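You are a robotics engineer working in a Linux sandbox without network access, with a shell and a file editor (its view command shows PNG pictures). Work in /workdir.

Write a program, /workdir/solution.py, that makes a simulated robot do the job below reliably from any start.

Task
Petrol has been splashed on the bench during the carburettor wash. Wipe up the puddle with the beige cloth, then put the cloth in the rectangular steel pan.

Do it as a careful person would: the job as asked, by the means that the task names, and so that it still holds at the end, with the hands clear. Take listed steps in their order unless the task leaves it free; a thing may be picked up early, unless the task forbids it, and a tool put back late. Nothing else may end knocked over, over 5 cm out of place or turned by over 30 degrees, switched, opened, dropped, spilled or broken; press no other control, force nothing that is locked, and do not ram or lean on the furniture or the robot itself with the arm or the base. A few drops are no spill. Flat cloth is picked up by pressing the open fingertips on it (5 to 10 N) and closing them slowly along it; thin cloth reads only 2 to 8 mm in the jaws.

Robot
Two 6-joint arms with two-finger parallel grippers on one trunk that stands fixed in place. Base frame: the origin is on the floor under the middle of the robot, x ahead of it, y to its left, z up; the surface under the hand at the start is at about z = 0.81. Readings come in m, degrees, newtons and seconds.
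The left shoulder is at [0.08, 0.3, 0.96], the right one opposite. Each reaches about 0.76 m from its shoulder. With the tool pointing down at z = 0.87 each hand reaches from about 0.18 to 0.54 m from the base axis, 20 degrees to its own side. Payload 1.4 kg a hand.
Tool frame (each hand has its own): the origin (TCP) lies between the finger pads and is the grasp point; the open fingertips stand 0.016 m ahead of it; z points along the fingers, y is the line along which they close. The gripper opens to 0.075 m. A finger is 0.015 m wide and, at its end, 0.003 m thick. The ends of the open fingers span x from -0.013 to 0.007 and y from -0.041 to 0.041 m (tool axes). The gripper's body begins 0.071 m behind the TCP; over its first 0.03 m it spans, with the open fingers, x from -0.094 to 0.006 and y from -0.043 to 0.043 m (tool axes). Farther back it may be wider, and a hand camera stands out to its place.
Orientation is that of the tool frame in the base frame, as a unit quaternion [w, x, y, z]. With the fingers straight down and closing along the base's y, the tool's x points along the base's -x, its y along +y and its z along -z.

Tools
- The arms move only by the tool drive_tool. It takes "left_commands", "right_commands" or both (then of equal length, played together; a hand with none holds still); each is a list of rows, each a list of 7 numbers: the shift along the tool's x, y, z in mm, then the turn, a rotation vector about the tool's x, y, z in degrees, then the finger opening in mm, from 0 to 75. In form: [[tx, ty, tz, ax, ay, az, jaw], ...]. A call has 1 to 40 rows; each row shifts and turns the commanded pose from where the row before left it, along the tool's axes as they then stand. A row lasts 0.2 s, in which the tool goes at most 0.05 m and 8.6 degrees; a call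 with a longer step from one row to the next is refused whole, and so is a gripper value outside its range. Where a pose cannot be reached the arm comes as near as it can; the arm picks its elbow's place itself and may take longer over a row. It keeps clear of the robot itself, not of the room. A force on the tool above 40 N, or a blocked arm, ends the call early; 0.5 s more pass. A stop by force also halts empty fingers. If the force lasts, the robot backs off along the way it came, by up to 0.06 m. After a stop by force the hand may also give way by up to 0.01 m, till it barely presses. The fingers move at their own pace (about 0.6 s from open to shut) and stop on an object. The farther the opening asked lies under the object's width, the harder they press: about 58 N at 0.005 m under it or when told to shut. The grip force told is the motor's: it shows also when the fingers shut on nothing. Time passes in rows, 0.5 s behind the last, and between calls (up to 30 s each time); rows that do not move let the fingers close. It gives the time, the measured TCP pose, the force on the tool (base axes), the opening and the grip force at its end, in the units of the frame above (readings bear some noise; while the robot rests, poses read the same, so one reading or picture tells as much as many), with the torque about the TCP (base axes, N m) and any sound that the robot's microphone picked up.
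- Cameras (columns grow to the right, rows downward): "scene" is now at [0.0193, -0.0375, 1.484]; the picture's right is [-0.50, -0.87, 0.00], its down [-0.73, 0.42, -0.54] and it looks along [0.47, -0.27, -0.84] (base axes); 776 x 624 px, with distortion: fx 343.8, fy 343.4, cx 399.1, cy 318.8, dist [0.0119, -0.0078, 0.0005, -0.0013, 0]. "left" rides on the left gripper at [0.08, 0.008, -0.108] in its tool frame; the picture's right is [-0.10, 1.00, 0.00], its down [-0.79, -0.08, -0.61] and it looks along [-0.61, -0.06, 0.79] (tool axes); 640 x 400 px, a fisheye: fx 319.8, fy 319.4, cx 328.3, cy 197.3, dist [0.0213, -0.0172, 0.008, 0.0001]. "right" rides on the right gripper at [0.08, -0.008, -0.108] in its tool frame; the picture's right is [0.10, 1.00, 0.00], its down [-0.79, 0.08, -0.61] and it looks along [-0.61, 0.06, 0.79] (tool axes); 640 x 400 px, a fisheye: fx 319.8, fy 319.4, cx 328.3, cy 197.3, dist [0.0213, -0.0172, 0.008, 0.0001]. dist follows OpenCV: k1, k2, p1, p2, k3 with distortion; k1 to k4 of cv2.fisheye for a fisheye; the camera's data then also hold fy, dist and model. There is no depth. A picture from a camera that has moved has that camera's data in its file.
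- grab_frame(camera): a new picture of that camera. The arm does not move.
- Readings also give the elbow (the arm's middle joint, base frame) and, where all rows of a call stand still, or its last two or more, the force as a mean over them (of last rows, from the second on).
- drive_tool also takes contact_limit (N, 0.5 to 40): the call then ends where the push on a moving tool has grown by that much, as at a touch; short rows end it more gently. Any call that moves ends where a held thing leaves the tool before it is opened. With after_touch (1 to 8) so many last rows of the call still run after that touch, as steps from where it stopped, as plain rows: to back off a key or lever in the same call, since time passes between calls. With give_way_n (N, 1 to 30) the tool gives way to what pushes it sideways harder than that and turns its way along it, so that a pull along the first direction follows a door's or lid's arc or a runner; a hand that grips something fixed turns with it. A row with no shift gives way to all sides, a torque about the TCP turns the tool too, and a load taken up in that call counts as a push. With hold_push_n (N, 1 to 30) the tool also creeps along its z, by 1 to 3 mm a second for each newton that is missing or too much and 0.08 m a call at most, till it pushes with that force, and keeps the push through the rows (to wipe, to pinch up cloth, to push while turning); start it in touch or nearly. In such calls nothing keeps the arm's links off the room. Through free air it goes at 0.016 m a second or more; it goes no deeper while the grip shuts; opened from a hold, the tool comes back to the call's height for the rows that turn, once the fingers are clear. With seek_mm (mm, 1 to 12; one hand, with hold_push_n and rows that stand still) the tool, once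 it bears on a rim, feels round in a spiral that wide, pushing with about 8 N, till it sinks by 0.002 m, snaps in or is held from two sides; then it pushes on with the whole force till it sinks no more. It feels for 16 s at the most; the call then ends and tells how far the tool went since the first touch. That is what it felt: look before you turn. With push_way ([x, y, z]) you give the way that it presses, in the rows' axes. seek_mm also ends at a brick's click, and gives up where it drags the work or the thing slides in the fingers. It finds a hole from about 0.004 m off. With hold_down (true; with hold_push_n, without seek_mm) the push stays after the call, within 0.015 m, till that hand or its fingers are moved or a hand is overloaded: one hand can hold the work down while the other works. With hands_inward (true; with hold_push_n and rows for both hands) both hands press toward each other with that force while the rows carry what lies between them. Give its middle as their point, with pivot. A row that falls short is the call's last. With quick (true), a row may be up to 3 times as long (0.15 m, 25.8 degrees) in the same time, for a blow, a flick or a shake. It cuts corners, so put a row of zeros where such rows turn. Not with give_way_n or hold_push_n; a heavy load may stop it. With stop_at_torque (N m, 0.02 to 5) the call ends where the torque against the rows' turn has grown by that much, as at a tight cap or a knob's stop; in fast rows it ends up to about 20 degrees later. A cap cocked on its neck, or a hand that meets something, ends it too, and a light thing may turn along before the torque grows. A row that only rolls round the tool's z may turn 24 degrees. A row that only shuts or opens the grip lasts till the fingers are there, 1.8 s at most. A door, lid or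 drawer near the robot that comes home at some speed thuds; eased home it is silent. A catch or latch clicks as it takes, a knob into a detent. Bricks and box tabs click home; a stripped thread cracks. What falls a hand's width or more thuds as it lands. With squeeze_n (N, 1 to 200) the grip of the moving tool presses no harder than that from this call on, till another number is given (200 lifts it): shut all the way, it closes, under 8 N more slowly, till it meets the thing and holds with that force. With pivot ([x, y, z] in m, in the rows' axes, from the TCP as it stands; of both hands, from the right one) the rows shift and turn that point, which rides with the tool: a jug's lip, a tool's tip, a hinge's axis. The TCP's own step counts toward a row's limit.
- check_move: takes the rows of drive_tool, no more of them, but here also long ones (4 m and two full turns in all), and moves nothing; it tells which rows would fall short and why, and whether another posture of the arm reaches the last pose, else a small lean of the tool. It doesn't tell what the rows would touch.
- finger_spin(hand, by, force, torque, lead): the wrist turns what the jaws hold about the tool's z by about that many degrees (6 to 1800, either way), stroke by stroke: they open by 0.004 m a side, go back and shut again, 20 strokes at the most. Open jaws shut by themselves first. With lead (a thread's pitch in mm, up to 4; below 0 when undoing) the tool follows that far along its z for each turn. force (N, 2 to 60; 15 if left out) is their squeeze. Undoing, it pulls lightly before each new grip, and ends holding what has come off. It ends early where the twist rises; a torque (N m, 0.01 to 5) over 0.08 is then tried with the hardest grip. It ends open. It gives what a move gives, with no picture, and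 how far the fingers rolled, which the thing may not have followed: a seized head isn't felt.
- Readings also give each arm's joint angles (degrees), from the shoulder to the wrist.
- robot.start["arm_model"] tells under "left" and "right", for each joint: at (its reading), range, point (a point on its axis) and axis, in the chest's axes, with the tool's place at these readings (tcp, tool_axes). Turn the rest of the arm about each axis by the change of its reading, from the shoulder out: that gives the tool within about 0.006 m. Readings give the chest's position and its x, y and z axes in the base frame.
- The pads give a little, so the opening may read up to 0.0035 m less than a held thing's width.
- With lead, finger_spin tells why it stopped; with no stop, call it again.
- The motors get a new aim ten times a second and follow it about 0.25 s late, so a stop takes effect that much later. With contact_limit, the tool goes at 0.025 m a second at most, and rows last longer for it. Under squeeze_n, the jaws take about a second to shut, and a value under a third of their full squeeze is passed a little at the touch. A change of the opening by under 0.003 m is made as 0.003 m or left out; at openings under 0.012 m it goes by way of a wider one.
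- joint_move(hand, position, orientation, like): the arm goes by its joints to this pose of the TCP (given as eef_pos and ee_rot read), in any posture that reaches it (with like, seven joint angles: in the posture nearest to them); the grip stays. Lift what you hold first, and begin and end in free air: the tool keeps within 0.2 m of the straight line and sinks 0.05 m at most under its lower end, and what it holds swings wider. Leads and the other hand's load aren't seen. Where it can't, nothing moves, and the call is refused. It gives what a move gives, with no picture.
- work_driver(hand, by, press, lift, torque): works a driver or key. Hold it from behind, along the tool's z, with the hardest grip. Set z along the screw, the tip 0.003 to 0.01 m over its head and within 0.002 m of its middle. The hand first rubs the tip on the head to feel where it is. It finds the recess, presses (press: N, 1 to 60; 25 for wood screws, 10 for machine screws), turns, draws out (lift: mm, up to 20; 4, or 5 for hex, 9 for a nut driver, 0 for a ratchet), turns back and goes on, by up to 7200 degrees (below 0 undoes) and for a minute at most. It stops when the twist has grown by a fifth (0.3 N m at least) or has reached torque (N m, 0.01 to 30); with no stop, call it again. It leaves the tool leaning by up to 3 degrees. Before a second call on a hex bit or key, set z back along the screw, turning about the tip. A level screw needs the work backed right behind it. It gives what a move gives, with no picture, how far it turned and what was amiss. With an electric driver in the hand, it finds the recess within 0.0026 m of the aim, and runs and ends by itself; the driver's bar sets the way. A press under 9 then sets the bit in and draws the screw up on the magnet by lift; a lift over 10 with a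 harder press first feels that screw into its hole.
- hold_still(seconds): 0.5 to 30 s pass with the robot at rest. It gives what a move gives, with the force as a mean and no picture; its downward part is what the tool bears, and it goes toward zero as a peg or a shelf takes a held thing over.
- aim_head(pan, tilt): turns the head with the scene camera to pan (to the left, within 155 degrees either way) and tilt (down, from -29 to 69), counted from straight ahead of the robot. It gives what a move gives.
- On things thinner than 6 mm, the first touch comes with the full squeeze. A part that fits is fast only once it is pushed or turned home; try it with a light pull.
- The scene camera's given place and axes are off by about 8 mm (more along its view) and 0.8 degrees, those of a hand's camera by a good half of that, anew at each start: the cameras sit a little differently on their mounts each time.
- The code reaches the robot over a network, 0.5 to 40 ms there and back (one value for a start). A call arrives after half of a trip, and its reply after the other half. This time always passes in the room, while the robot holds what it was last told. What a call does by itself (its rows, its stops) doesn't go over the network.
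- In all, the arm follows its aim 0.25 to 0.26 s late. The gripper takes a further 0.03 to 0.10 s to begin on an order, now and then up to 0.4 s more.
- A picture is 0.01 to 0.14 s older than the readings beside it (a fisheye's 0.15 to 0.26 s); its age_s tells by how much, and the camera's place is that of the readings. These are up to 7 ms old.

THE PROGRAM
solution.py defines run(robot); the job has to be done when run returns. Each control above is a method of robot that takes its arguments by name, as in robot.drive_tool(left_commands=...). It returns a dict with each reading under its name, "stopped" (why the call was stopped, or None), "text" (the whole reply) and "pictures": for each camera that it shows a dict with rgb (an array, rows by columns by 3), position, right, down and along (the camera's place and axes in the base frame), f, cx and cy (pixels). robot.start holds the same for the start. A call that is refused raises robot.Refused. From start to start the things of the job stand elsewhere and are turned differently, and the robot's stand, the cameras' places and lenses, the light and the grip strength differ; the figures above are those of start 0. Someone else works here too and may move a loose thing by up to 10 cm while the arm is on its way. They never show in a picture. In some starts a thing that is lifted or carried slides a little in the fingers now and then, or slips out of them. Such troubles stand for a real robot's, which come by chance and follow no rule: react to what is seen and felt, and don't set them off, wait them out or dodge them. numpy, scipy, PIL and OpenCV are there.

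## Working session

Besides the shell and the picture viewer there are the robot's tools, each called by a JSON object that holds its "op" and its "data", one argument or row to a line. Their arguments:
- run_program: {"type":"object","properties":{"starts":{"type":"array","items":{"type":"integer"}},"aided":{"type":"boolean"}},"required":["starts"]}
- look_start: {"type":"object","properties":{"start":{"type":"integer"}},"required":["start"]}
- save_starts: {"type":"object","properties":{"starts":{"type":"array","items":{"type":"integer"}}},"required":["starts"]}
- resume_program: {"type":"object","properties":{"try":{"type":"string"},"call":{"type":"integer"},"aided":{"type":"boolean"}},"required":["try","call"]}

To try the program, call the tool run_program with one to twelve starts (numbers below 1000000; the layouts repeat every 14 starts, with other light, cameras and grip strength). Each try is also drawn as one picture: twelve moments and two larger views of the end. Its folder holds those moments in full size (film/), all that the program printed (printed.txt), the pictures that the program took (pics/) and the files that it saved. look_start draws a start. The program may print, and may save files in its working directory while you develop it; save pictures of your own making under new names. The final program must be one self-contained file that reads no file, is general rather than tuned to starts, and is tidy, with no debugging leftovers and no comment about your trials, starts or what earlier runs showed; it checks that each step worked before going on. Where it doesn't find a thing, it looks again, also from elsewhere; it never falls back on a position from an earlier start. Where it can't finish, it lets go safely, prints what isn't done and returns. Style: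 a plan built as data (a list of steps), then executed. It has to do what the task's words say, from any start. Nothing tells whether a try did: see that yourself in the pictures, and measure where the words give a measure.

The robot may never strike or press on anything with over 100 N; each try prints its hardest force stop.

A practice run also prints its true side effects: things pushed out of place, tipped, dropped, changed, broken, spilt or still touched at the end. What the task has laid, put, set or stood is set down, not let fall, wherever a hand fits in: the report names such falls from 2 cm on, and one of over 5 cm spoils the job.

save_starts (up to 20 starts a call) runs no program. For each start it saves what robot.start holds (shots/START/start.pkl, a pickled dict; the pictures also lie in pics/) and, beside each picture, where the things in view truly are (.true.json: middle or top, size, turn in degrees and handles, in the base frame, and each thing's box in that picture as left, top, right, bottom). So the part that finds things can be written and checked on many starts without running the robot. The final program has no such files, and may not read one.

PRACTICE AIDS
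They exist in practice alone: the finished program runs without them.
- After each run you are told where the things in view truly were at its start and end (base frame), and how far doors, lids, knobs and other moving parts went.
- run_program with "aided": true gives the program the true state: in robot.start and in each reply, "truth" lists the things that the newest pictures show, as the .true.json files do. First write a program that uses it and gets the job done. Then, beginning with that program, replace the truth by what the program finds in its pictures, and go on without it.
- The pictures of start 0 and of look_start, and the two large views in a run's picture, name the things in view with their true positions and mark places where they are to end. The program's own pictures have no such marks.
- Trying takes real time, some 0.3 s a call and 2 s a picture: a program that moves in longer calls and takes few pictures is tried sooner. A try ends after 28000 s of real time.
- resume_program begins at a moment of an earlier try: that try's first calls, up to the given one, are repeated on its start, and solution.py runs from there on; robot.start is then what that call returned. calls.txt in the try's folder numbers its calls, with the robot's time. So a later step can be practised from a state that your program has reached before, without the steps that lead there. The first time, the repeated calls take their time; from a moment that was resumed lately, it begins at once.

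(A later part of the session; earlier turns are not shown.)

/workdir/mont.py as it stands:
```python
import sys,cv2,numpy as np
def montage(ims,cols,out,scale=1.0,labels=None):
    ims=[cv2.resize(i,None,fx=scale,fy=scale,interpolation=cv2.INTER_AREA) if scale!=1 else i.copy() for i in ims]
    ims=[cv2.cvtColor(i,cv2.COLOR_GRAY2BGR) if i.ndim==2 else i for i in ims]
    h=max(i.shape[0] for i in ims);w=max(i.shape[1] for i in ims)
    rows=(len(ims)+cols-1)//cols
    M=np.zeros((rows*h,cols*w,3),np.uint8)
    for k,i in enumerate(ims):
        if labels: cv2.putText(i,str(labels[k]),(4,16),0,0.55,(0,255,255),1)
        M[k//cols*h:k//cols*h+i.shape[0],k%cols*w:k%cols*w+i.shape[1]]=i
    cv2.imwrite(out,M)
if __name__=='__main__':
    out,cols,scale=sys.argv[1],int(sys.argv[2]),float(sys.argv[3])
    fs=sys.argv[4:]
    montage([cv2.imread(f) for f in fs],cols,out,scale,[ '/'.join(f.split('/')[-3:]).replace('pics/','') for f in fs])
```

View /workdir/viz/a.png

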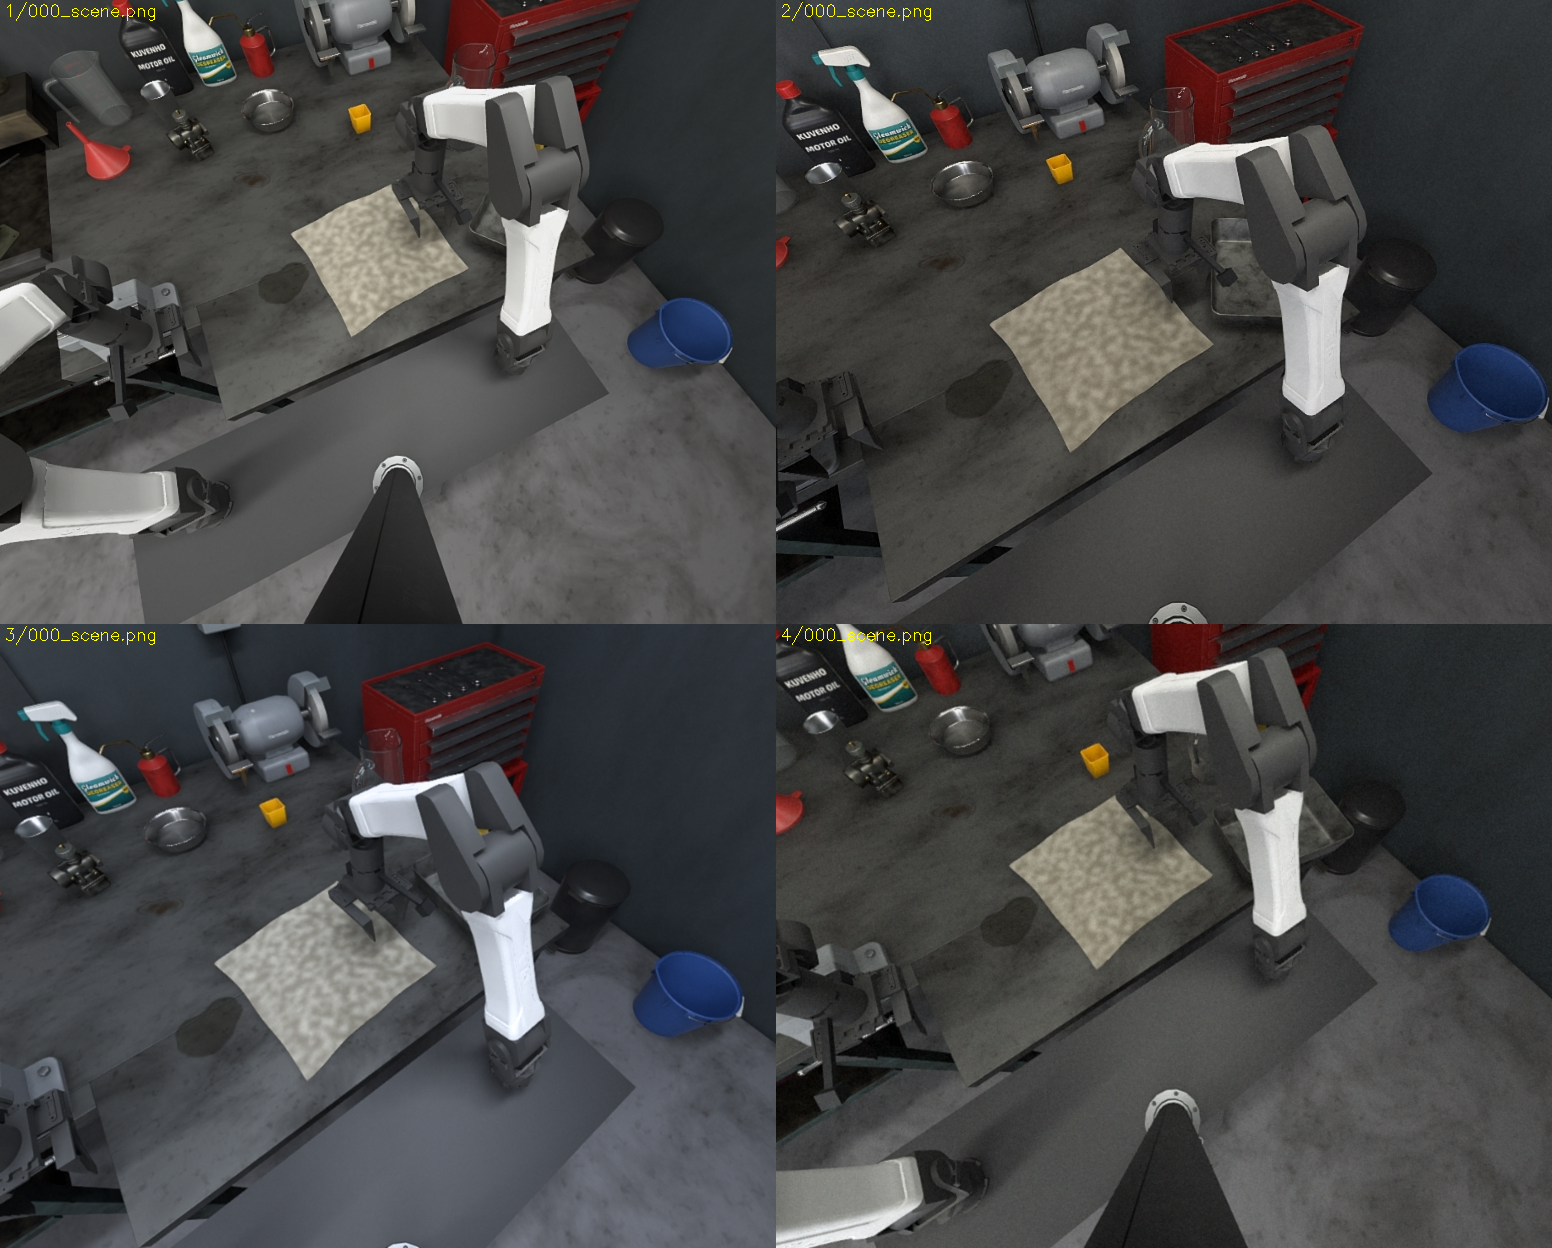

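View /workdir/viz/b.png

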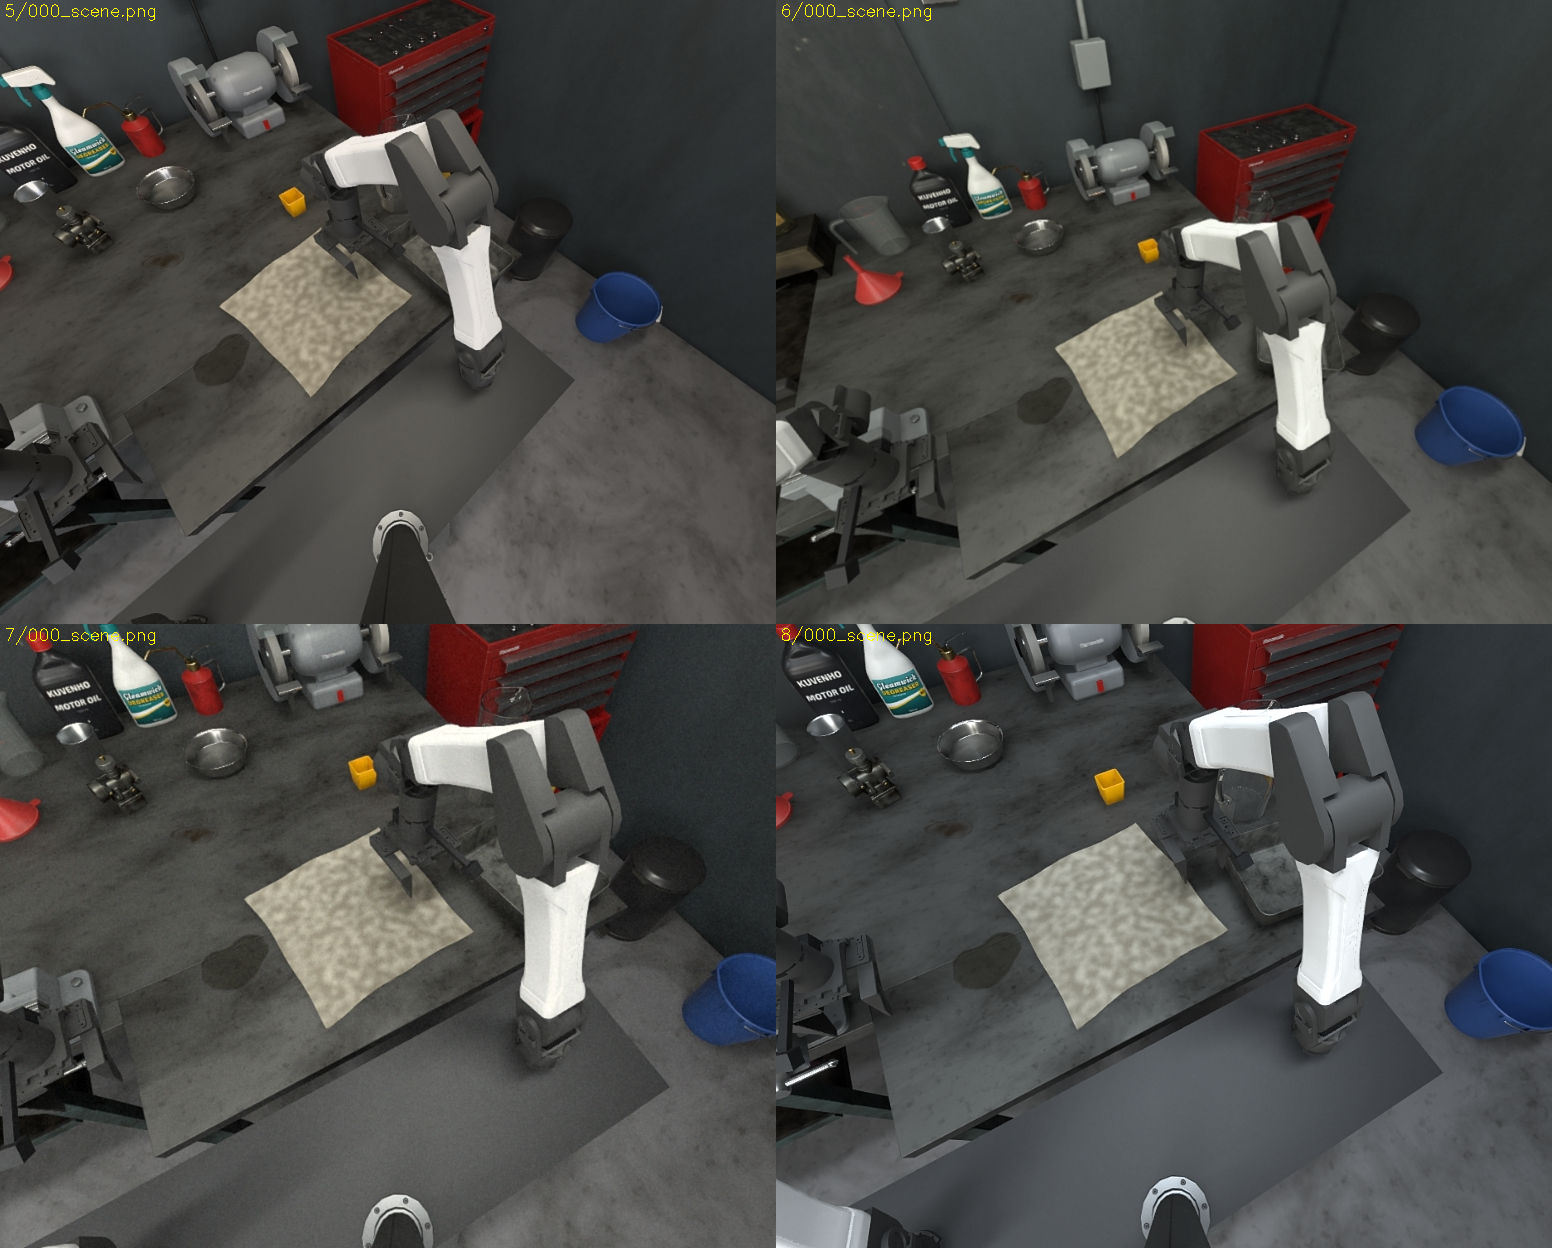

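View /workdir/viz/c.png

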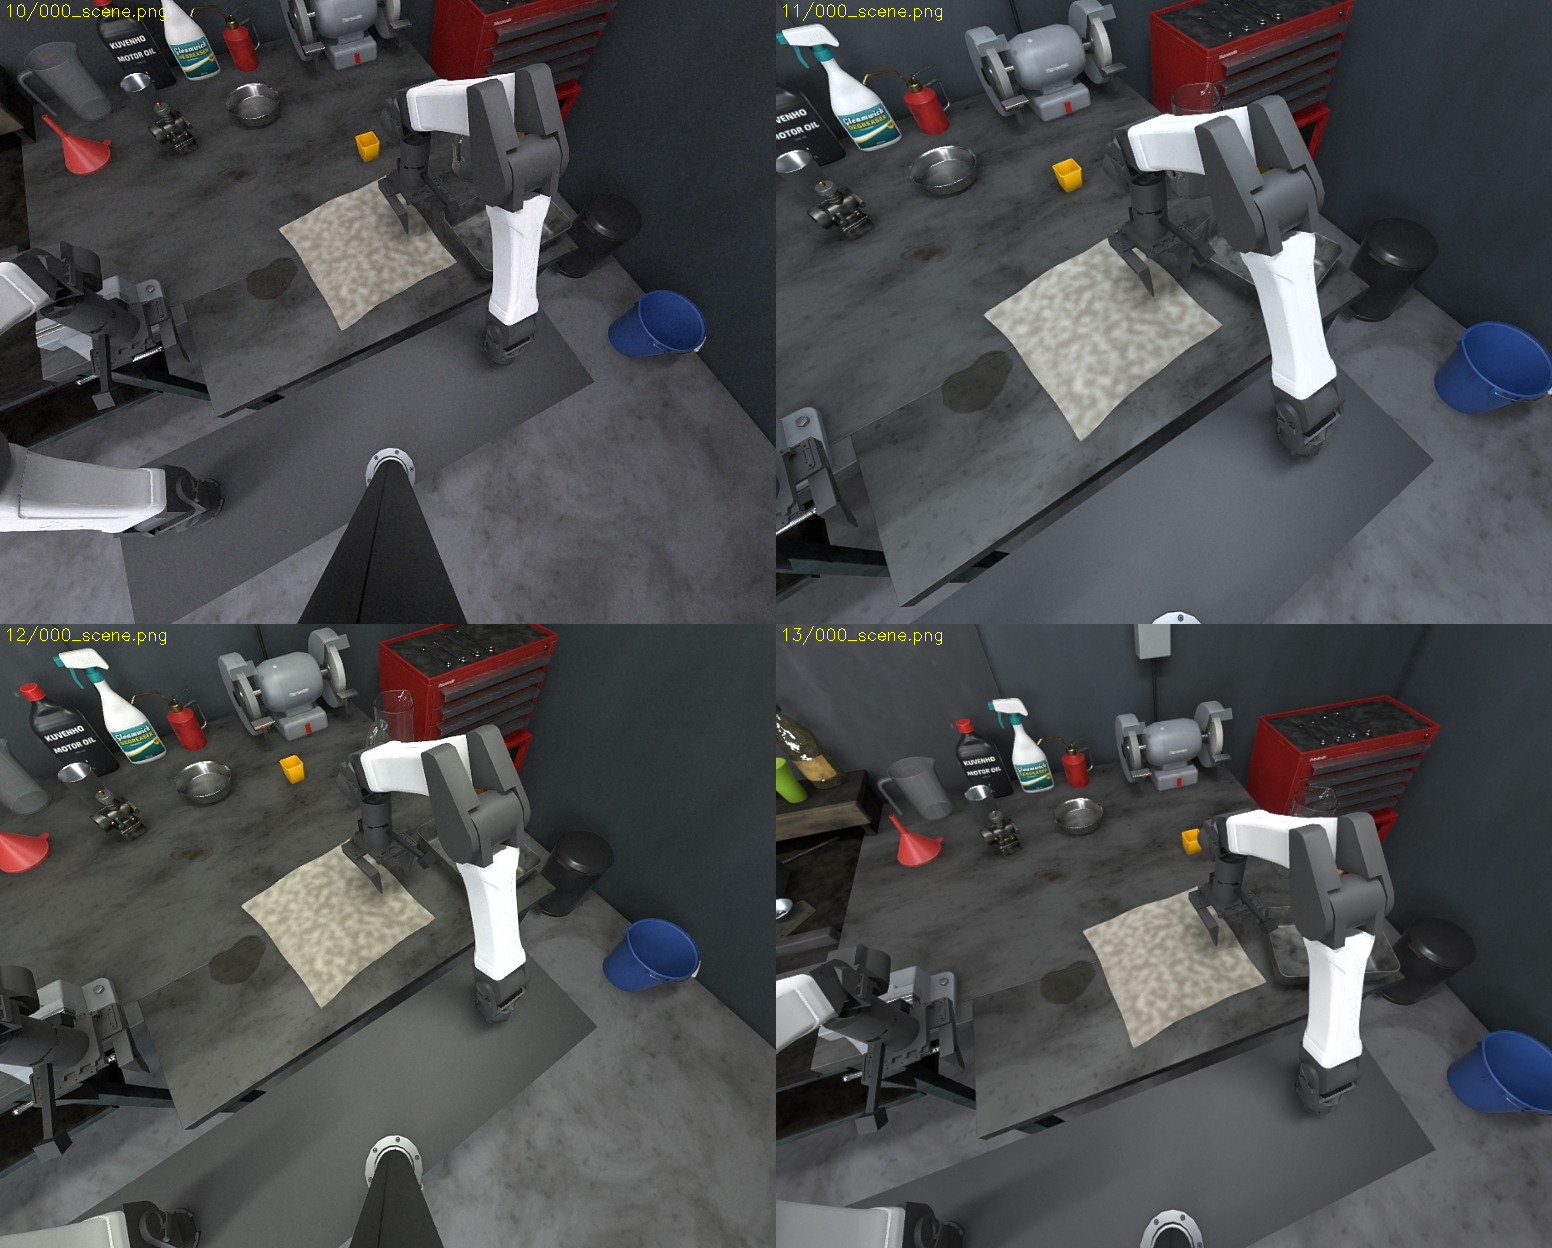

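```bash
cd /workdir; cat > geo.py <<'E'
import numpy as np, cv2, pickle, json, os
def project(cam,P):
    P=np.asarray(P,float); d=P-np.asarray(cam['position'])
    x=d@np.asarray(cam['right']); y=d@np.asarray(cam['down']); z=d@np.asarray(cam['along'])
    k=cam['dist']
    if cam['model']=='fisheye':
        r=np.hypot(x,y); t=np.arctan2(r,z); t2=t*t
        s=t*(1+t2*(k[0]+t2*(k[1]+t2*(k[2]+t2*k[3]))))/np.maximum(r,1e-9)
        u,v=x*s,y*s; ok=t<1.3
    else:
        zz=np.maximum(z,1e-6); a,b=x/zz,y/zz; r2=a*a+b*b; ok=(z>0.05)&(r2<3); r2=np.minimum(r2,3)
        g=1+r2*(k[0]+r2*(k[1]+r2*k[4]))
        u=a*g+2*k[2]*a*b+k[3]*(r2+2*a*a); v=b*g+k[2]*(r2+2*b*b)+2*k[3]*a*b
    u=cam['f']*u+cam['cx']; v=cam['fy']*v+cam['cy']
    return np.where(ok,u,-1e3),np.where(ok,v,-1e3)
def top(cam,z=0.81,xr=(0.1,0.8),yr=(-0.8,0.4),res=0.002):
    xs=np.arange(xr[1],xr[0],-res); ys=np.arange(yr[1],yr[0],-res)
    X,Y=np.meshgrid(xs,ys,indexing='ij')
    u,v=project(cam,np.stack([X,Y,np.full_like(X,z)],-1))
    return cv2.remap(cam['rgb'],u.astype(np.float32),v.astype(np.float32),cv2.INTER_CUBIC)
def grid(im,xr=(0.1,0.8),yr=(-0.8,0.4),res=0.002):
    im=im.copy()
    for x in np.arange(np.ceil(xr[0]*10)/10,xr[1]+1e-6,0.1):
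        for y in np.arange(np.ceil(yr[0]*10)/10,yr[1]+1e-6,0.1):
            cv2.circle(im,(int(round((yr[1]-y)/res)),int(round((xr[1]-x)/res))),1,(0,255,0) if abs(y)>1e-6 else (255,0,0),-1)
    return im
def loadpic(f):
    c=json.load(open(f.replace('.png','.json'))); c['rgb']=cv2.imread(f)[:,:,::-1].copy()
    for k in('position','right','down','along','dist'): c[k]=np.array(c[k])
    return c
E
python3 -c "
from geo import *; from mont import montage
ims=[];L=[0,1,2,3,4,8]
for s in L:
    c=loadpic(f'shots/{s}/pics/000_scene.png') if s else pickle.load(open('shots/0/start.pkl','rb'))['pictures']['scene']
    ims.append(grid(np.clip(top(c)*1.5,0,255).astype(np.uint8))[:,:,::-1].copy())
montage(ims,2,'viz/a.png',1.25,L)
"
```

```text
(no output)
```

View /workdir/viz/a.png

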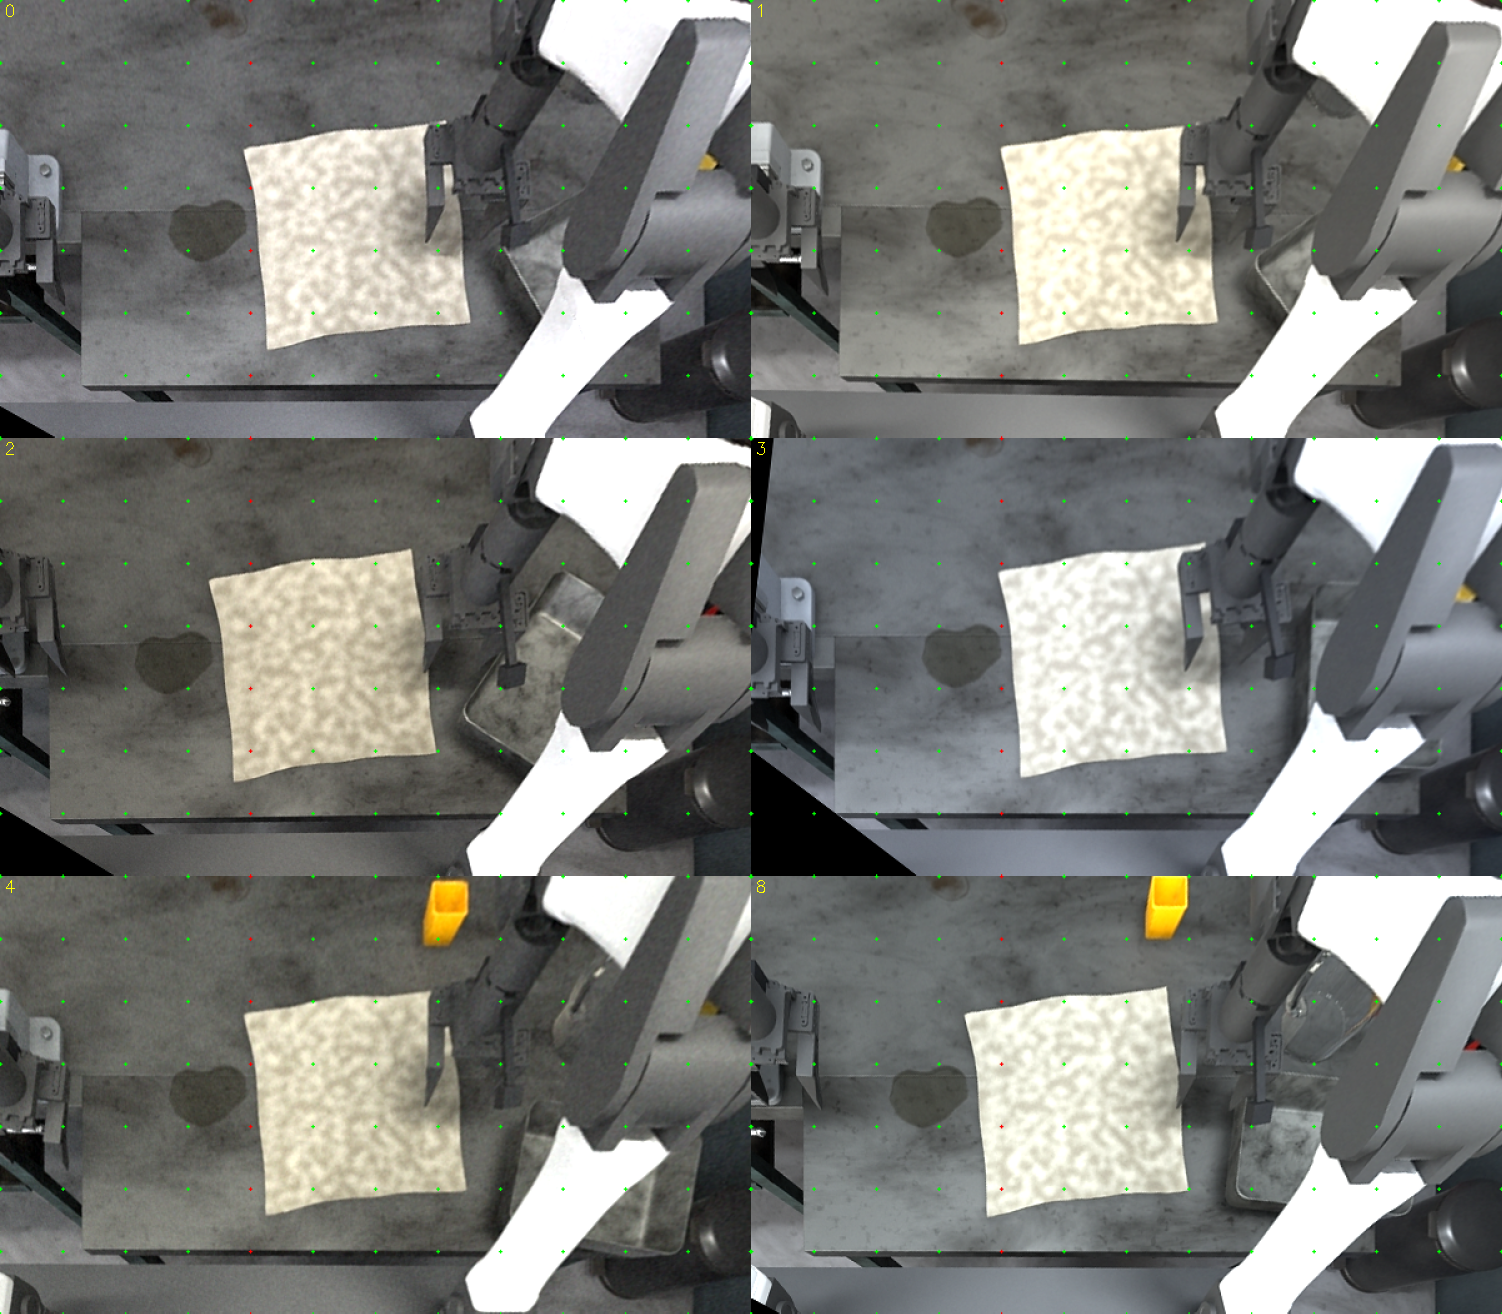

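```bash
cd /workdir; cat > kin.py <<'E'
import numpy as np, pickle
from scipy.spatial.transform import Rotation as Rot
from scipy.optimize import least_squares
S=pickle.load(open('/workdir/shots/0/start.pkl','rb'))
def fk(q,hand='right',pts=False):
    m=S['arm_model'][hand]; R=np.eye(3); t=np.zeros(3); P=[]
    for i in range(7):
        a=np.array(m['axis'][i]); p=np.array(m['point'][i])
        P.append(R@p+t+[0,0,0.96])
        if not a.any(): continue
        Ri=Rot.from_rotvec(a/np.linalg.norm(a)*np.radians(q[i]-m['at'][i])).as_matrix()
        t=t+R@(p-Ri@p); R=R@Ri
    out=R@np.array(m['tcp'])+t+[0,0,0.96], R@np.array(m['tool_axes']).T
    return out+(np.array(P),) if pts else out
def ik(p,R,hand='right',q0=None):
    m=S['arm_model'][hand]; rg=np.array(m['range']); idx=[0,1,3,4,5,6]
    q=np.array(m['at']) if q0 is None else np.array(q0,float)
    def f(x):
        q[idx]=x; pp,RR=fk(q,hand)
        return np.r_[pp-p,0.2*Rot.from_matrix(RR@R.T).as_rotvec()]
    r=least_squares(f,np.clip(q[idx],rg[idx,0]+.1,rg[idx,1]-.1),bounds=(rg[idx,0],rg[idx,1]))
    q[idx]=r.x
    return q.copy(),np.linalg.norm(r.fun)
DOWN=np.diag([-1.,1,-1])
def ori(yaw,tilt,roll=0):
    return Rot.from_euler('ZY',[yaw,-tilt],degrees=True).as_matrix()@DOWN@Rot.from_euler('z',roll,degrees=True).as_matrix()
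E
python3 -c "
from kin import *
np.set_printoptions(precision=1,suppress=True)
for p in [(0.44,-0.17),(0.44,-0.12),(0.43,0.07),(0.43,0.12),(0.49,0.19),(0.5,0.22),(0.38,-0.53),(0.29,-0.53)]:
  for z in (0.828,1.08):
    yaw=np.degrees(np.arctan2(p[1]+0.3,p[0]-0.06))
    print(p,z,'r=%.3f yaw %.0f'%(np.hypot(p[1]+0.3,p[0]-0.06),yaw),end=' | ')
    for roll in (0,90):
      for tilt in range(0,75,5):
        q,e=ik(np.r_[p,z],ori(yaw,tilt,roll))
        if e<1e-3 and q[3]>20: print('roll',roll,'tilt',tilt,q,end=' | ');break
    print()
"
```

```text
(0.44, -0.17) 0.828 r=0.402 yaw 19 | roll 0 tilt 0 [18.9 44.8  0.  77.2 58.  90.  -0. ] | roll 90 tilt 0 [12.6 35.9  0.  92.6 51.5 90.  83.7] | 
(0.44, -0.17) 1.08 r=0.402 yaw 19 | roll 0 tilt 20 [18.9 27.8  0.  45.7 86.5 90.  -0. ] | roll 90 tilt 15 [11.9 20.6  0.  58.6 85.9 88.2 83.2] | 
(0.44, -0.12) 0.828 r=0.420 yaw 25 | roll 0 tilt 0 [25.3 49.4  0.  69.  61.6 90.  -0. ] | roll 90 tilt 0 [19.4 39.8  0.  86.  54.2 90.  84. ] | 
(0.44, -0.12) 1.08 r=0.420 yaw 25 | roll 0 tilt 25 [25.3 26.2  0.  49.3 79.5 90.  -0. ] | roll 90 tilt 15 [18.7 25.8  0.  51.1 88.  88.3 83.6] | 
(0.43, 0.07) 0.828 r=0.523 yaw 45 | roll 0 tilt 15 [45.  61.4  0.  45.8 57.8 90.  -0. ] | roll 90 tilt 5 [40.1 61.8  0.  46.  67.3 89.6 85.1] | 
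(0.43, 0.07) 1.08 r=0.523 yaw 45 | roll 0 tilt 40 [45.  38.2  0.  35.8 65.9 90.  -0. ] | roll 90 tilt 30 [39.3 38.5  0.  36.4 75.2 87.1 85.1] | 
(0.43, 0.12) 0.828 r=0.560 yaw 49 | roll 0 tilt 20 [48.6 69.4  0.  30.7 59.9 90.  -0. ] | roll 90 tilt 10 [43.9 69.9  0.  30.6 69.5 89.2 85.3] | 
(0.43, 0.12) 1.08 r=0.560 yaw 49 | roll 0 tilt 45 [48.6 45.6  0.  25.4 64.  90.  -0. ] | roll 90 tilt 35 [43.2 46.2  0.  25.5 73.5 86.9 85.6] | 
(0.49, 0.19) 0.828 r=0.652 yaw 49 | roll 0 tilt 45 [48.7 67.1  0.  44.4 23.5 90.  -0. ] | roll 90 tilt 35 [44.2 68.5  0.  42.5 34.1 87.4 86.3] | 
(0.49, 0.19) 1.08 r=0.652 yaw 49 | roll 0 tilt 65 [48.7 47.4  0.  37.1 30.4 90.  -0. ] | roll 90 tilt 55 [43.9 49.1  0.  34.9 41.1 86.  87.2] | 
(0.5, 0.22) 0.828 r=0.681 yaw 50 | roll 0 tilt 50 [49.8 73.9  0.  33.7 22.4 90.  -0. ] | roll 90 tilt 40 [45.4 76.3  0.  29.9 33.9 87.2 86.6] | 
(0.5, 0.22) 1.08 r=0.681 yaw 50 | roll 0 tilt 70 [49.8 54.4  0.  28.4 27.1 90.  -0. ] | roll 90 tilt 60 [45.1 57.5  0.  23.3 39.3 85.9 87.7] | 
(0.38, -0.53) 0.828 r=0.394 yaw -36 | roll 0 tilt 0 [-35.7  43.1   0.   80.2  56.7  90.   -0. ] | roll 90 tilt 0 [-42.1  34.4   0.   95.   50.5  90.   83.6] | 
(0.38, -0.53) 1.08 r=0.394 yaw -36 | roll 0 tilt 20 [-35.7  25.2   0.   49.6  85.2  90.   -0. ] | roll 90 tilt 15 [-42.9  18.6   0.   61.4  85.2  88.2  83.1] | 
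(0.29, -0.53) 0.828 r=0.325 yaw -45 | roll 0 tilt 0 [-45.   29.2   0.  103.6  47.2  90.   -0. ] | roll 90 tilt 0 [-52.7  21.5   0.  115.3  43.2  90.   82.3] | 
(0.29, -0.53) 1.08 r=0.325 yaw -45 | roll 0 tilt 15 [-45.   12.4   0.   66.7  86.   90.   -0. ] | roll 90 tilt 10 [-53.5   6.9   0.   75.   88.   88.5  81.7] | 
```

{"op": "save_starts", "data": {
  "starts": [23,37,51,9,20,21,22,24,25,26,27]
}}

```text
start 23: the simulator could not run this start; take another
start 37: the simulator could not run this start; take another
start 51: the simulator could not run this start; take another
start 9: the simulator could not run this start; take another
shots/20: start.pkl, pics/000_scene.true.json, pics/000_right.true.json, pics/000_left.true.json
shots/21: start.pkl, pics/000_scene.true.json, pics/000_right.true.json, pics/000_left.true.json
shots/22: start.pkl, pics/000_scene.true.json, pics/000_right.true.json, pics/000_left.true.json
shots/24: start.pkl, pics/000_scene.true.json, pics/000_right.true.json, pics/000_left.true.json
shots/25: start.pkl, pics/000_scene.true.json, pics/000_right.true.json, pics/000_left.true.json
shots/26: start.pkl, pics/000_scene.true.json, pics/000_right.true.json, pics/000_left.true.json
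shots/27: start.pkl, pics/000_scene.true.json, pics/000_right.true.json, pics/000_left.true.json
```

```bash
cd /workdir; cat > lib0.py <<'E'
import numpy as np, cv2, time, pickle
from scipy.spatial.transform import Rotation as Rot, Slerp
np.set_printoptions(precision=4,suppress=True,linewidth=200)
DOWN=np.diag([-1.,1,-1])
def ori(yaw,tilt,roll=0):
    return Rot.from_euler('ZY',[yaw,-tilt],degrees=True).as_matrix()@DOWN@Rot.from_euler('z',roll,degrees=True).as_matrix()
def azim(p): return np.degrees(np.arctan2(p[1]+0.3,p[0]-0.06))
class Arm:
    def __init__(s,robot,hand):
        s.r=robot;s.h=hand;s.read(robot.start);s.jaw=75 if s.w>0.03 else 0;s.sync()
    def read(s,o):
        s.o=o;s.p=np.array(o[s.h+'_eef_pos']);q=o[s.h+'_ee_rot'];s.R=Rot.from_quat([q[1],q[2],q[3],q[0]]).as_matrix()
        s.F=np.array(o[s.h+'_force']);s.w=o[s.h+'_gripper_width']
    def sync(s): s.cp=s.p.copy();s.cR=s.R.copy()
    def rows(s,way,step=0.03,turn=7):
        p,R=s.cp,s.cR;rows=[]
        for p1,R1 in way:
            p1=np.array(p1,float);R1=R if R1 is None else R1
            rv=Rot.from_matrix(R.T@R1).as_rotvec()
            n=max(1,int(np.ceil(max(np.linalg.norm(p1-p)/step,np.degrees(np.linalg.norm(rv))/turn))))
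            d=(p1-p)/n;dR=Rot.from_rotvec(rv/n).as_matrix()
            for i in range(n):
                rows.append([*(R.T@d*1000),*np.degrees(rv/n),s.jaw]);R=R@dR
            p=p1
        return [[float(x) for x in r] for r in rows],p,R
    def drive(s,rows,tag='',**k):
        t=time.time()
        o=s.r.drive_tool(**{s.h+'_commands':rows},**k);s.read(o)
        e=np.degrees(Rot.from_matrix(s.R@s.cR.T).as_rotvec())
        print(f"[{tag}] t={o['time']} rows={len(rows)} {k} p={s.p} err={(s.p-s.cp)*1000} rot={e.round(1)} F={s.F} w={s.w} q={o[s.h+'_joint angles']} stop={o['stopped']} real={time.time()-t:.1f}")
        extra=[l for l in o['text'].split('\n') if not l.startswith(('left_','right_','time','chest','head'))]
        if extra: print('     ',extra)
        return o
    def go(s,way,tag='',step=0.03,turn=7,**k):
        rows,s.cp,s.cR=s.rows(way,step,turn)
        for i in range(0,len(rows),40): o=s.drive(rows[i:i+40],tag,**k)
        return o
    def still(s,n,tag='',**k): return s.drive([[0,0,0,0,0,0,s.jaw]]*n,tag,**k)
E
cat > e1.py <<'E'
def run(robot):
    a=Arm(robot,'right')
    a.still(2,'still')
    print(a.o['text'], a.o.keys(), list(a.o['pictures']))
    a.go([((0.40,-0.3,1.0),ori(0,10))],'up')
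    a.still(2,'still')
    a.still(2,'still')
    a.go([((0.30,-0.50,1.05),ori(-40,15))],'right')
    robot.aim_head(pan=-15,tilt=60)
    robot.grab_frame(camera='scene');robot.grab_frame(camera='right')
    a.go([((0.35,0.0,1.0),ori(45,15))],'left')
    robot.aim_head(pan=-50,tilt=55)
    robot.grab_frame(camera='scene');robot.grab_frame(camera='right')
    c=np.array([0.441,-0.171])
    R=ori(19,0,0)
    a.go([((*c,0.87),R)],'above')
    a.go([((*c,0.80),R)],'touch',step=0.004,contact_limit=5)
    a.sync()
    a.still(5,'press',hold_push_n=7)
    rows=[[0,0,0,0,0,0,j] for j in np.linspace(70,0,15)]+[[0,0,0,0,0,0,0]]*2
    a.jaw=0
    a.drive(rows,'pinch',hold_push_n=7)
    robot.grab_frame(camera='scene');robot.grab_frame(camera='right')
    a.sync()
    a.go([((*c,0.90),R)],'lift')
    robot.grab_frame(camera='scene');robot.grab_frame(camera='right')
    a.go([((*c,1.10),ori(19,25))],'lift')
    robot.grab_frame(camera='scene');robot.grab_frame(camera='right');robot.grab_frame(camera='left')
E
cat lib0.py e1.py > solution.py
```

```text
(no output)
```

{"op": "run_program", "data": {
  "starts": [0],
  "aided": true
}}

```text
start 0: the program ran to its end; ended at 36 s after 25 calls; force stops 0; side effects: white rag is still touched; white rag was laid on the spill, not wiped over it; picture: runs/003_start0/film.png
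truly, at the start (base frame, m): microfibre cloth middle [0.441, -0.171, 0.813], its own corners [[0.254, -0.026, 0.816], [0.296, -0.347, 0.813], [0.617, -0.31, 0.817], [0.575, 0.01, 0.813]], 100% lying open; steel drain pan middle [0.379, -0.521, 0.84], turned -61.0 degrees; vice screw bar middle [0.367, 0.385, 0.856], turned to 0.0 degrees (shut 0.0, open 200.0); vice jaw middle [0.442, 0.385, 0.88], slid to 0.0 (shut 0.0, open 0.08); water jug middle [0.699, -0.52, 0.915], turned 110.0 degrees
truly, at the end (base frame, m): microfibre cloth middle [0.452, -0.165, 0.973], its own corners [[0.432, -0.199, 0.842], [0.387, -0.207, 0.855], [0.488, -0.141, 0.888], [0.513, -0.118, 0.9]], 16% lying open; steel drain pan middle [0.379, -0.521, 0.84], turned -61.0 degrees; vice screw bar middle [0.367, 0.385, 0.856], turned to 0.0 degrees (shut 0.0, open 200.0); vice jaw middle [0.442, 0.385, 0.88], slid to 0.0 (shut 0.0, open 0.08)
truly, parts that move: vice screw bar turns from 0 (shut) to 200 (open) degrees: 0 at the start, 0 to 0 on the way, 0 at the end; vice jaw slides from 0 (shut) to 80 (open) mm: 0 at the start, 0 to 0 on the way, 0 at the end
 a turn about the tool's z of: [120.0, -120.0]"]
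[right] t=6.4 rows=8 {} p=[ 0.3005 -0.4997  1.0523] err=[0.5 0.3 2.3] rot=[-0.3 -0.   0.1] F=[-5.5  3.7 -4.3] w=0.0751 q=[-39.6, 6.6, 0.0, 80.2, 77.9, 90.2, 0.3] stop=None real=1.3
      ["right joints allow a turn about the tool's z of: [120.0, -120.0]"]
[left] t=11.7 rows=17 {} p=[ 0.3508 -0.0023  1.0015] err=[ 0.8 -2.3  1.5] rot=[-0.  -0.1 -0.4] F=[-3.9 -4.4 -3.8] w=0.0751 q=[45.7, 29.6, 0.0, 61.4, 74.0, 90.4, 1.1] stop=None real=2.6
      ["right joints allow a turn about the tool's z of: [120.0, -120.0]"]
[above] t=15.3 rows=8 {} p=[ 0.4415 -0.1694  0.8738] err=[0.5 1.6 3.8] rot=[ 0.  -0.2  0.1] F=[-9.9 -3.4 -0.5] w=0.0751 q=[18.9, 42.2, 0.0, 70.9, 66.6, 90.0, -0.2] stop=None real=1.5
      ["right joints allow a turn about the tool's z of: [120.0, -120.0]"]
[touch] t=18.7 rows=18 {'contact_limit': 5} p=[ 0.4409 -0.1702  0.8306] err=[-0.1  0.8 30.6] rot=[ 0.  -0.1  0. ] F=[0.6 0.1 0.5] w=0.0751 q=[18.8, 44.7, 0.0, 76.8, 58.4, 90.0, -0.1] stop=stopped in row 14 (right hand): the force on the tool changed by as much as was asked; the commanded pose now lies on the row's line, as far along as the tool got real=5.2
      ["right joints allow a turn about the tool's z of: [120.0, -120.0]", "stopped in row 14 (right hand): the force on the tool changed by as much as was asked; the commanded pose now lies on the row's line, as far along as the tool got"]
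[press] t=20.2 rows=5 {'hold_push_n': 7} p=[ 0.4416 -0.1696  0.8286] err=[ 0.7  0.6 -2. ] rot=[ 0.2 -0.2  0. ] F=[4.9 1.9 5.9] w=0.0751 q=[18.9, 44.7, 0.0, 77.2, 57.7, 90.0, -0.1] stop=None real=5.9
      ["right joints allow a turn about the tool's z of: [120.0, -120.0]"]
[pinch] t=32.7 rows=17 {'hold_push_n': 7} p=[ 0.4422 -0.1704  0.8271] err=[ 1.3 -0.2 -3.5] rot=[ 0.1 -0.8  0. ] F=[-1.6 -0.5  9.2] w=0.0046 q=[18.8, 44.4, 0.0, 78.0, 56.8, 90.1, -0.2] stop=None real=54.6
      ["right joints allow a turn about the tool's z of: [120.0, -120.0]"]
[lift] t=33.9 rows=3 {} p=[ 0.4381 -0.1728  0.8661] err=[ -2.9  -1.8 -33.9] rot=[-0.8  2.  -0.1] F=[-0.7  0.  -3.6] w=0.0043 q=[18.7, 44.0, 0.0, 70.1, 68.0, 90.1, -0.3] stop=None real=6.5
      ["right joints allow a turn about the tool's z of: [120.0, -120.0]"]
[lift] t=35.9 rows=7 {} p=[ 0.4434 -0.1696  1.0689] err=[  2.4   1.4 -31.1] rot=[-0.7  2.1  0. ] F=[5.3 1.3 1.9] w=0.0043 q=[18.8, 22.9, 0.0, 56.5, 77.8, 89.9, -0.2] stop=None real=9.6
      ["right joints allow a turn about the tool's z of: [120.0, -120.0]"]
```

```bash
cd /workdir; ls runs/003_start0 runs/003_start0/pics; cat runs/003_start0/calls.txt | cut -c1-200; head -c 3500 runs/003_start0/printed.txt
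```

```text
runs/003_start0:
calls.txt
film
film.png
pics
printed.txt
solution.py

runs/003_start0/pics:
000_left.json
000_left.png
000_right.json
000_right.png
000_scene.json
000_scene.png
008_scene.json
008_scene.png
009_right.json
009_right.png
013_scene.json
013_scene.png
014_right.json
014_right.png
021_scene.json
021_scene.png
022_right.json
022_right.png
024_scene.json
024_scene.png
025_right.json
025_right.png
027_scene.json
027_scene.png
028_right.json
028_right.png
029_left.json
029_left.png
1 1.0 s drive_tool
2 2.3 s drive_tool
3 3.2 s drive_tool
4 4.2 s drive_tool
5 6.4 s drive_tool
6 7.6 s aim_head
7 7.6 s grab_frame
8 7.6 s grab_frame
9 11.7 s drive_tool
10 13.1 s aim_head
11 13.1 s grab_frame
12 13.1 s grab_frame
13 15.3 s drive_tool
14 18.7 s drive_tool
15 20.2 s drive_tool
16 32.7 s drive_tool
17 32.7 s grab_frame
18 32.8 s grab_frame
19 33.9 s drive_tool
20 33.9 s grab_frame
21 34.0 s grab_frame
22 35.9 s drive_tool
23 35.9 s grab_frame
24 36.0 s grab_frame
25 36.0 s grab_frame
[still] t=1.0 rows=2 {} p=[ 0.3978 -0.2976  0.8845] err=[0.  0.2 0. ] rot=[0. 0. 0.] F=[ 0.2  0.1 -0.5] w=0.0751 q=[0.3, 26.8, 0.0, 93.3, 59.8, 89.6, -0.3] stop=None real=0.7
      ["right joints allow a turn about the tool's z of: [120.0, -120.0]"]
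time: 1.0
left_eef_pos: [0.3032, 0.3023, 0.8893]
left_ee_rot: [-0.004, -0.001, 1.0, 0.003]
left_force: [0.4, 0.0, -0.4]
left_mean force: [0.19, -0.16, -0.12]
left_ft_torque: [0.0, 0.02, -0.02]
left_gripper_width: 0.0751
left_finger_force: 0.0
left_joint angles: [-0.3, 7.6, 0.0, 117.7, 55.2, 90.3, -0.2]
left_elbow: [0.115, 0.3, 1.222]
right_eef_pos: [0.3978, -0.2976, 0.8845]
right_ee_rot: [0.002, -0.005, 1.0, 0.004]
right_force: [0.2, 0.1, -0.5]
right_mean force: [0.2, 0.17, 0.06]
right_ft_torque: [-0.03, -0.01, -0.02]
right_gripper_width: 0.0751
right_finger_force: 0.0
right_joint angles: [0.3, 26.8, 0.0, 93.3, 59.8, 89.6, -0.3]
right_elbow: [0.199, -0.2989, 1.1959]
right joints allow a turn about the tool's z of: [120.0, -120.0]
chest position: [0.0002, 0.0001, 0.9601]
chest axes: [[1.0, 0.0, 0.0], [0.0, 1.0, 0.0], [0.0, 0.0, 1.0]]
head pan, tilt: [-29.9, 57.3] dict_keys(['stopped', 'text', 'time', 'left_eef_pos', 'left_ee_rot', 'left_force', 'left_mean force', 'left_ft_torque', 'left_gripper_width', 'left_finger_force', 'left_joint angles', 'left_elbow', 'right_eef_pos', 'right_ee_rot', 'right_force', 'right_mean force', 'right_ft_torque', 'right_gripper_width', 'right_finger_force', 'right_joint angles', 'right_elbow', "right joints allow a turn about the tool's z of", 'chest position', 'chest axes', 'head pan, tilt', 'truth', 'pictures']) []
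[up] t=2.3 rows=4 {} p=[ 0.3991 -0.2986  0.9941] err=[-0.9  1.4 -5.9] rot=[0.1 1.3 0.2] F=[4.8 0.7 0.2] w=0.0751 q=[0.3, 16.5, 0.0, 81.5, 73.2, 90.0, 0.0] stop=None real=0.9
      ["right joints allow a turn about the tool's z of: [120.0, -120.0]"]
[still] t=3.2 rows=2 {} p=[ 0.3991 -0.2983  0.9946] err=[-0.9  1.7 -5.4] rot=[-0.   1.2  0.3] F=[ 2.3 -0.3 -0.6] w=0.0751 q=[0.3, 16.5, 0.0, 81.5, 73.2, 90.0, 0.0] stop=None real=0.6
      ["right joints allow a turn about the tool's z of: [120.0, -120.0]"]
[still] t=4.2 rows=2 {} p=[ 0.3991 -0.2983  0.9946] err=[-0.9  1.7 -5.4] rot=[-0.   1.2  0.3] F=[ 1.6  0.2 -0.9] w=0.0751 q=[0.3, 16.5, 0.0, 81.5, 73.2, 90.0, 0.0] stop=None real=0.6
      ["right joints allow a turn about the tool's z of: [120.0, -120.0]"]
[right] t=6.4 rows=8 {} p=[ 0.3005 -0.4997  1.0523] err=[0.5 0.3 2.3] rot=[-0.3 -0.   0.1] F=[-5.5  3.7 -4.3] w=0.0751 q=[-39.6, 6.6, 0.0, 80.2, 77.9, 90.2, 0.3] stop=None real=1.3
      ["right joints allow a turn about the tool's z of: [120.0, -120.0]"]
[left] t=11.7 rows=17 {} p=[ 0.3508 -0.0023  1.0015] err=[ 0.8 -2.3  1.5] rot=[-0.  -0.1 -0.4] F=[-3.9 -4.4 -3.8] w=0.0751 q=[45.7, 29.6, 0.0, 61.4, 74.0, 90.4, 1.1] stop=None real=2.6
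      ["right joints allow a turn about the tool's z of: [120.0, -120.0]"]
[above] t=15.3 rows=8 {} p=[ 0.4415 -0.1694  0.8738] err=[0.5 1.6 3.8] rot=[ 0.  -0.2  0.1] F=[-9.9 -3.4 -0.5] w=0.0751 q=[18.9, 42.2, 0.0, 70.9, 66.6, 90.0, -0.2] stop=None real=1.5
      ["right joints allow a turn about the tool's z of: [120.0, -120.0]"]
[touch] t=18.7 rows=18 {'contact_limit': 5} p=[ 0.4409 -0.1702  0.8306] err=[-0.1  0.8 30.6] rot=[ 0.  -0.1  0. ] F=[0.6 0.1 0.5] w=0.0751 q=[18.8, 44.7, 0.0, 76.8, 58.4, 90.0, -0.1] stop=stopped in row 14 (right hand): the force on the tool changed by as much as was asked; the commanded pose now lies on the row's line, as far along as the t
```

View /workdir/runs/003_start0/film.png

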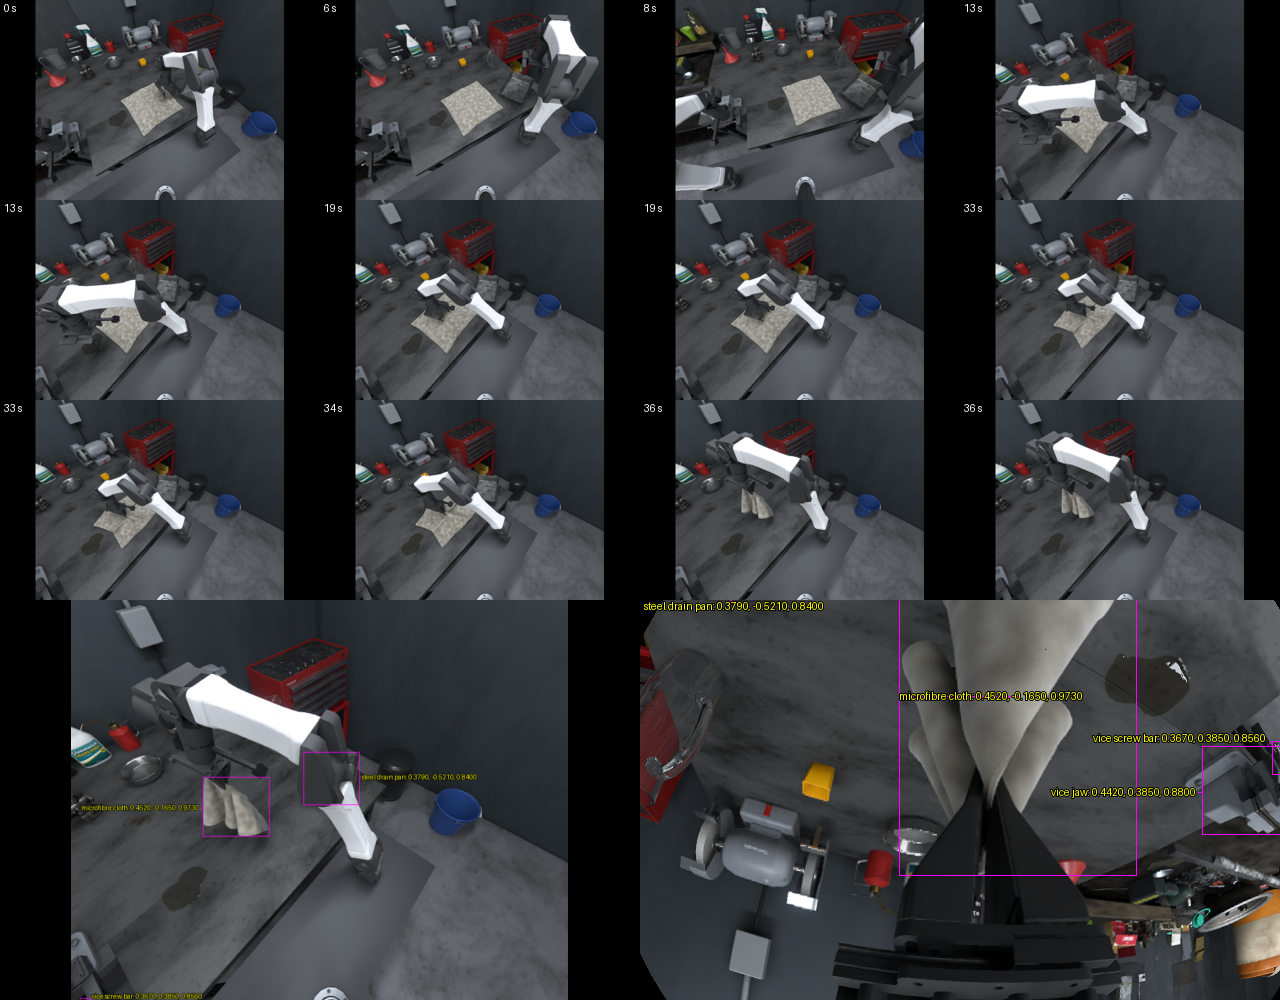

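```bash
cd /workdir; python3 mont.py viz/a.png 2 1 runs/003_start0/pics/{008_scene,013_scene,009_right,014_right}.png;  python3 mont.py viz/b.png 2 1 runs/003_start0/pics/{021_scene,027_scene,022_right,025_right}.png
```

```text
(no output)
```

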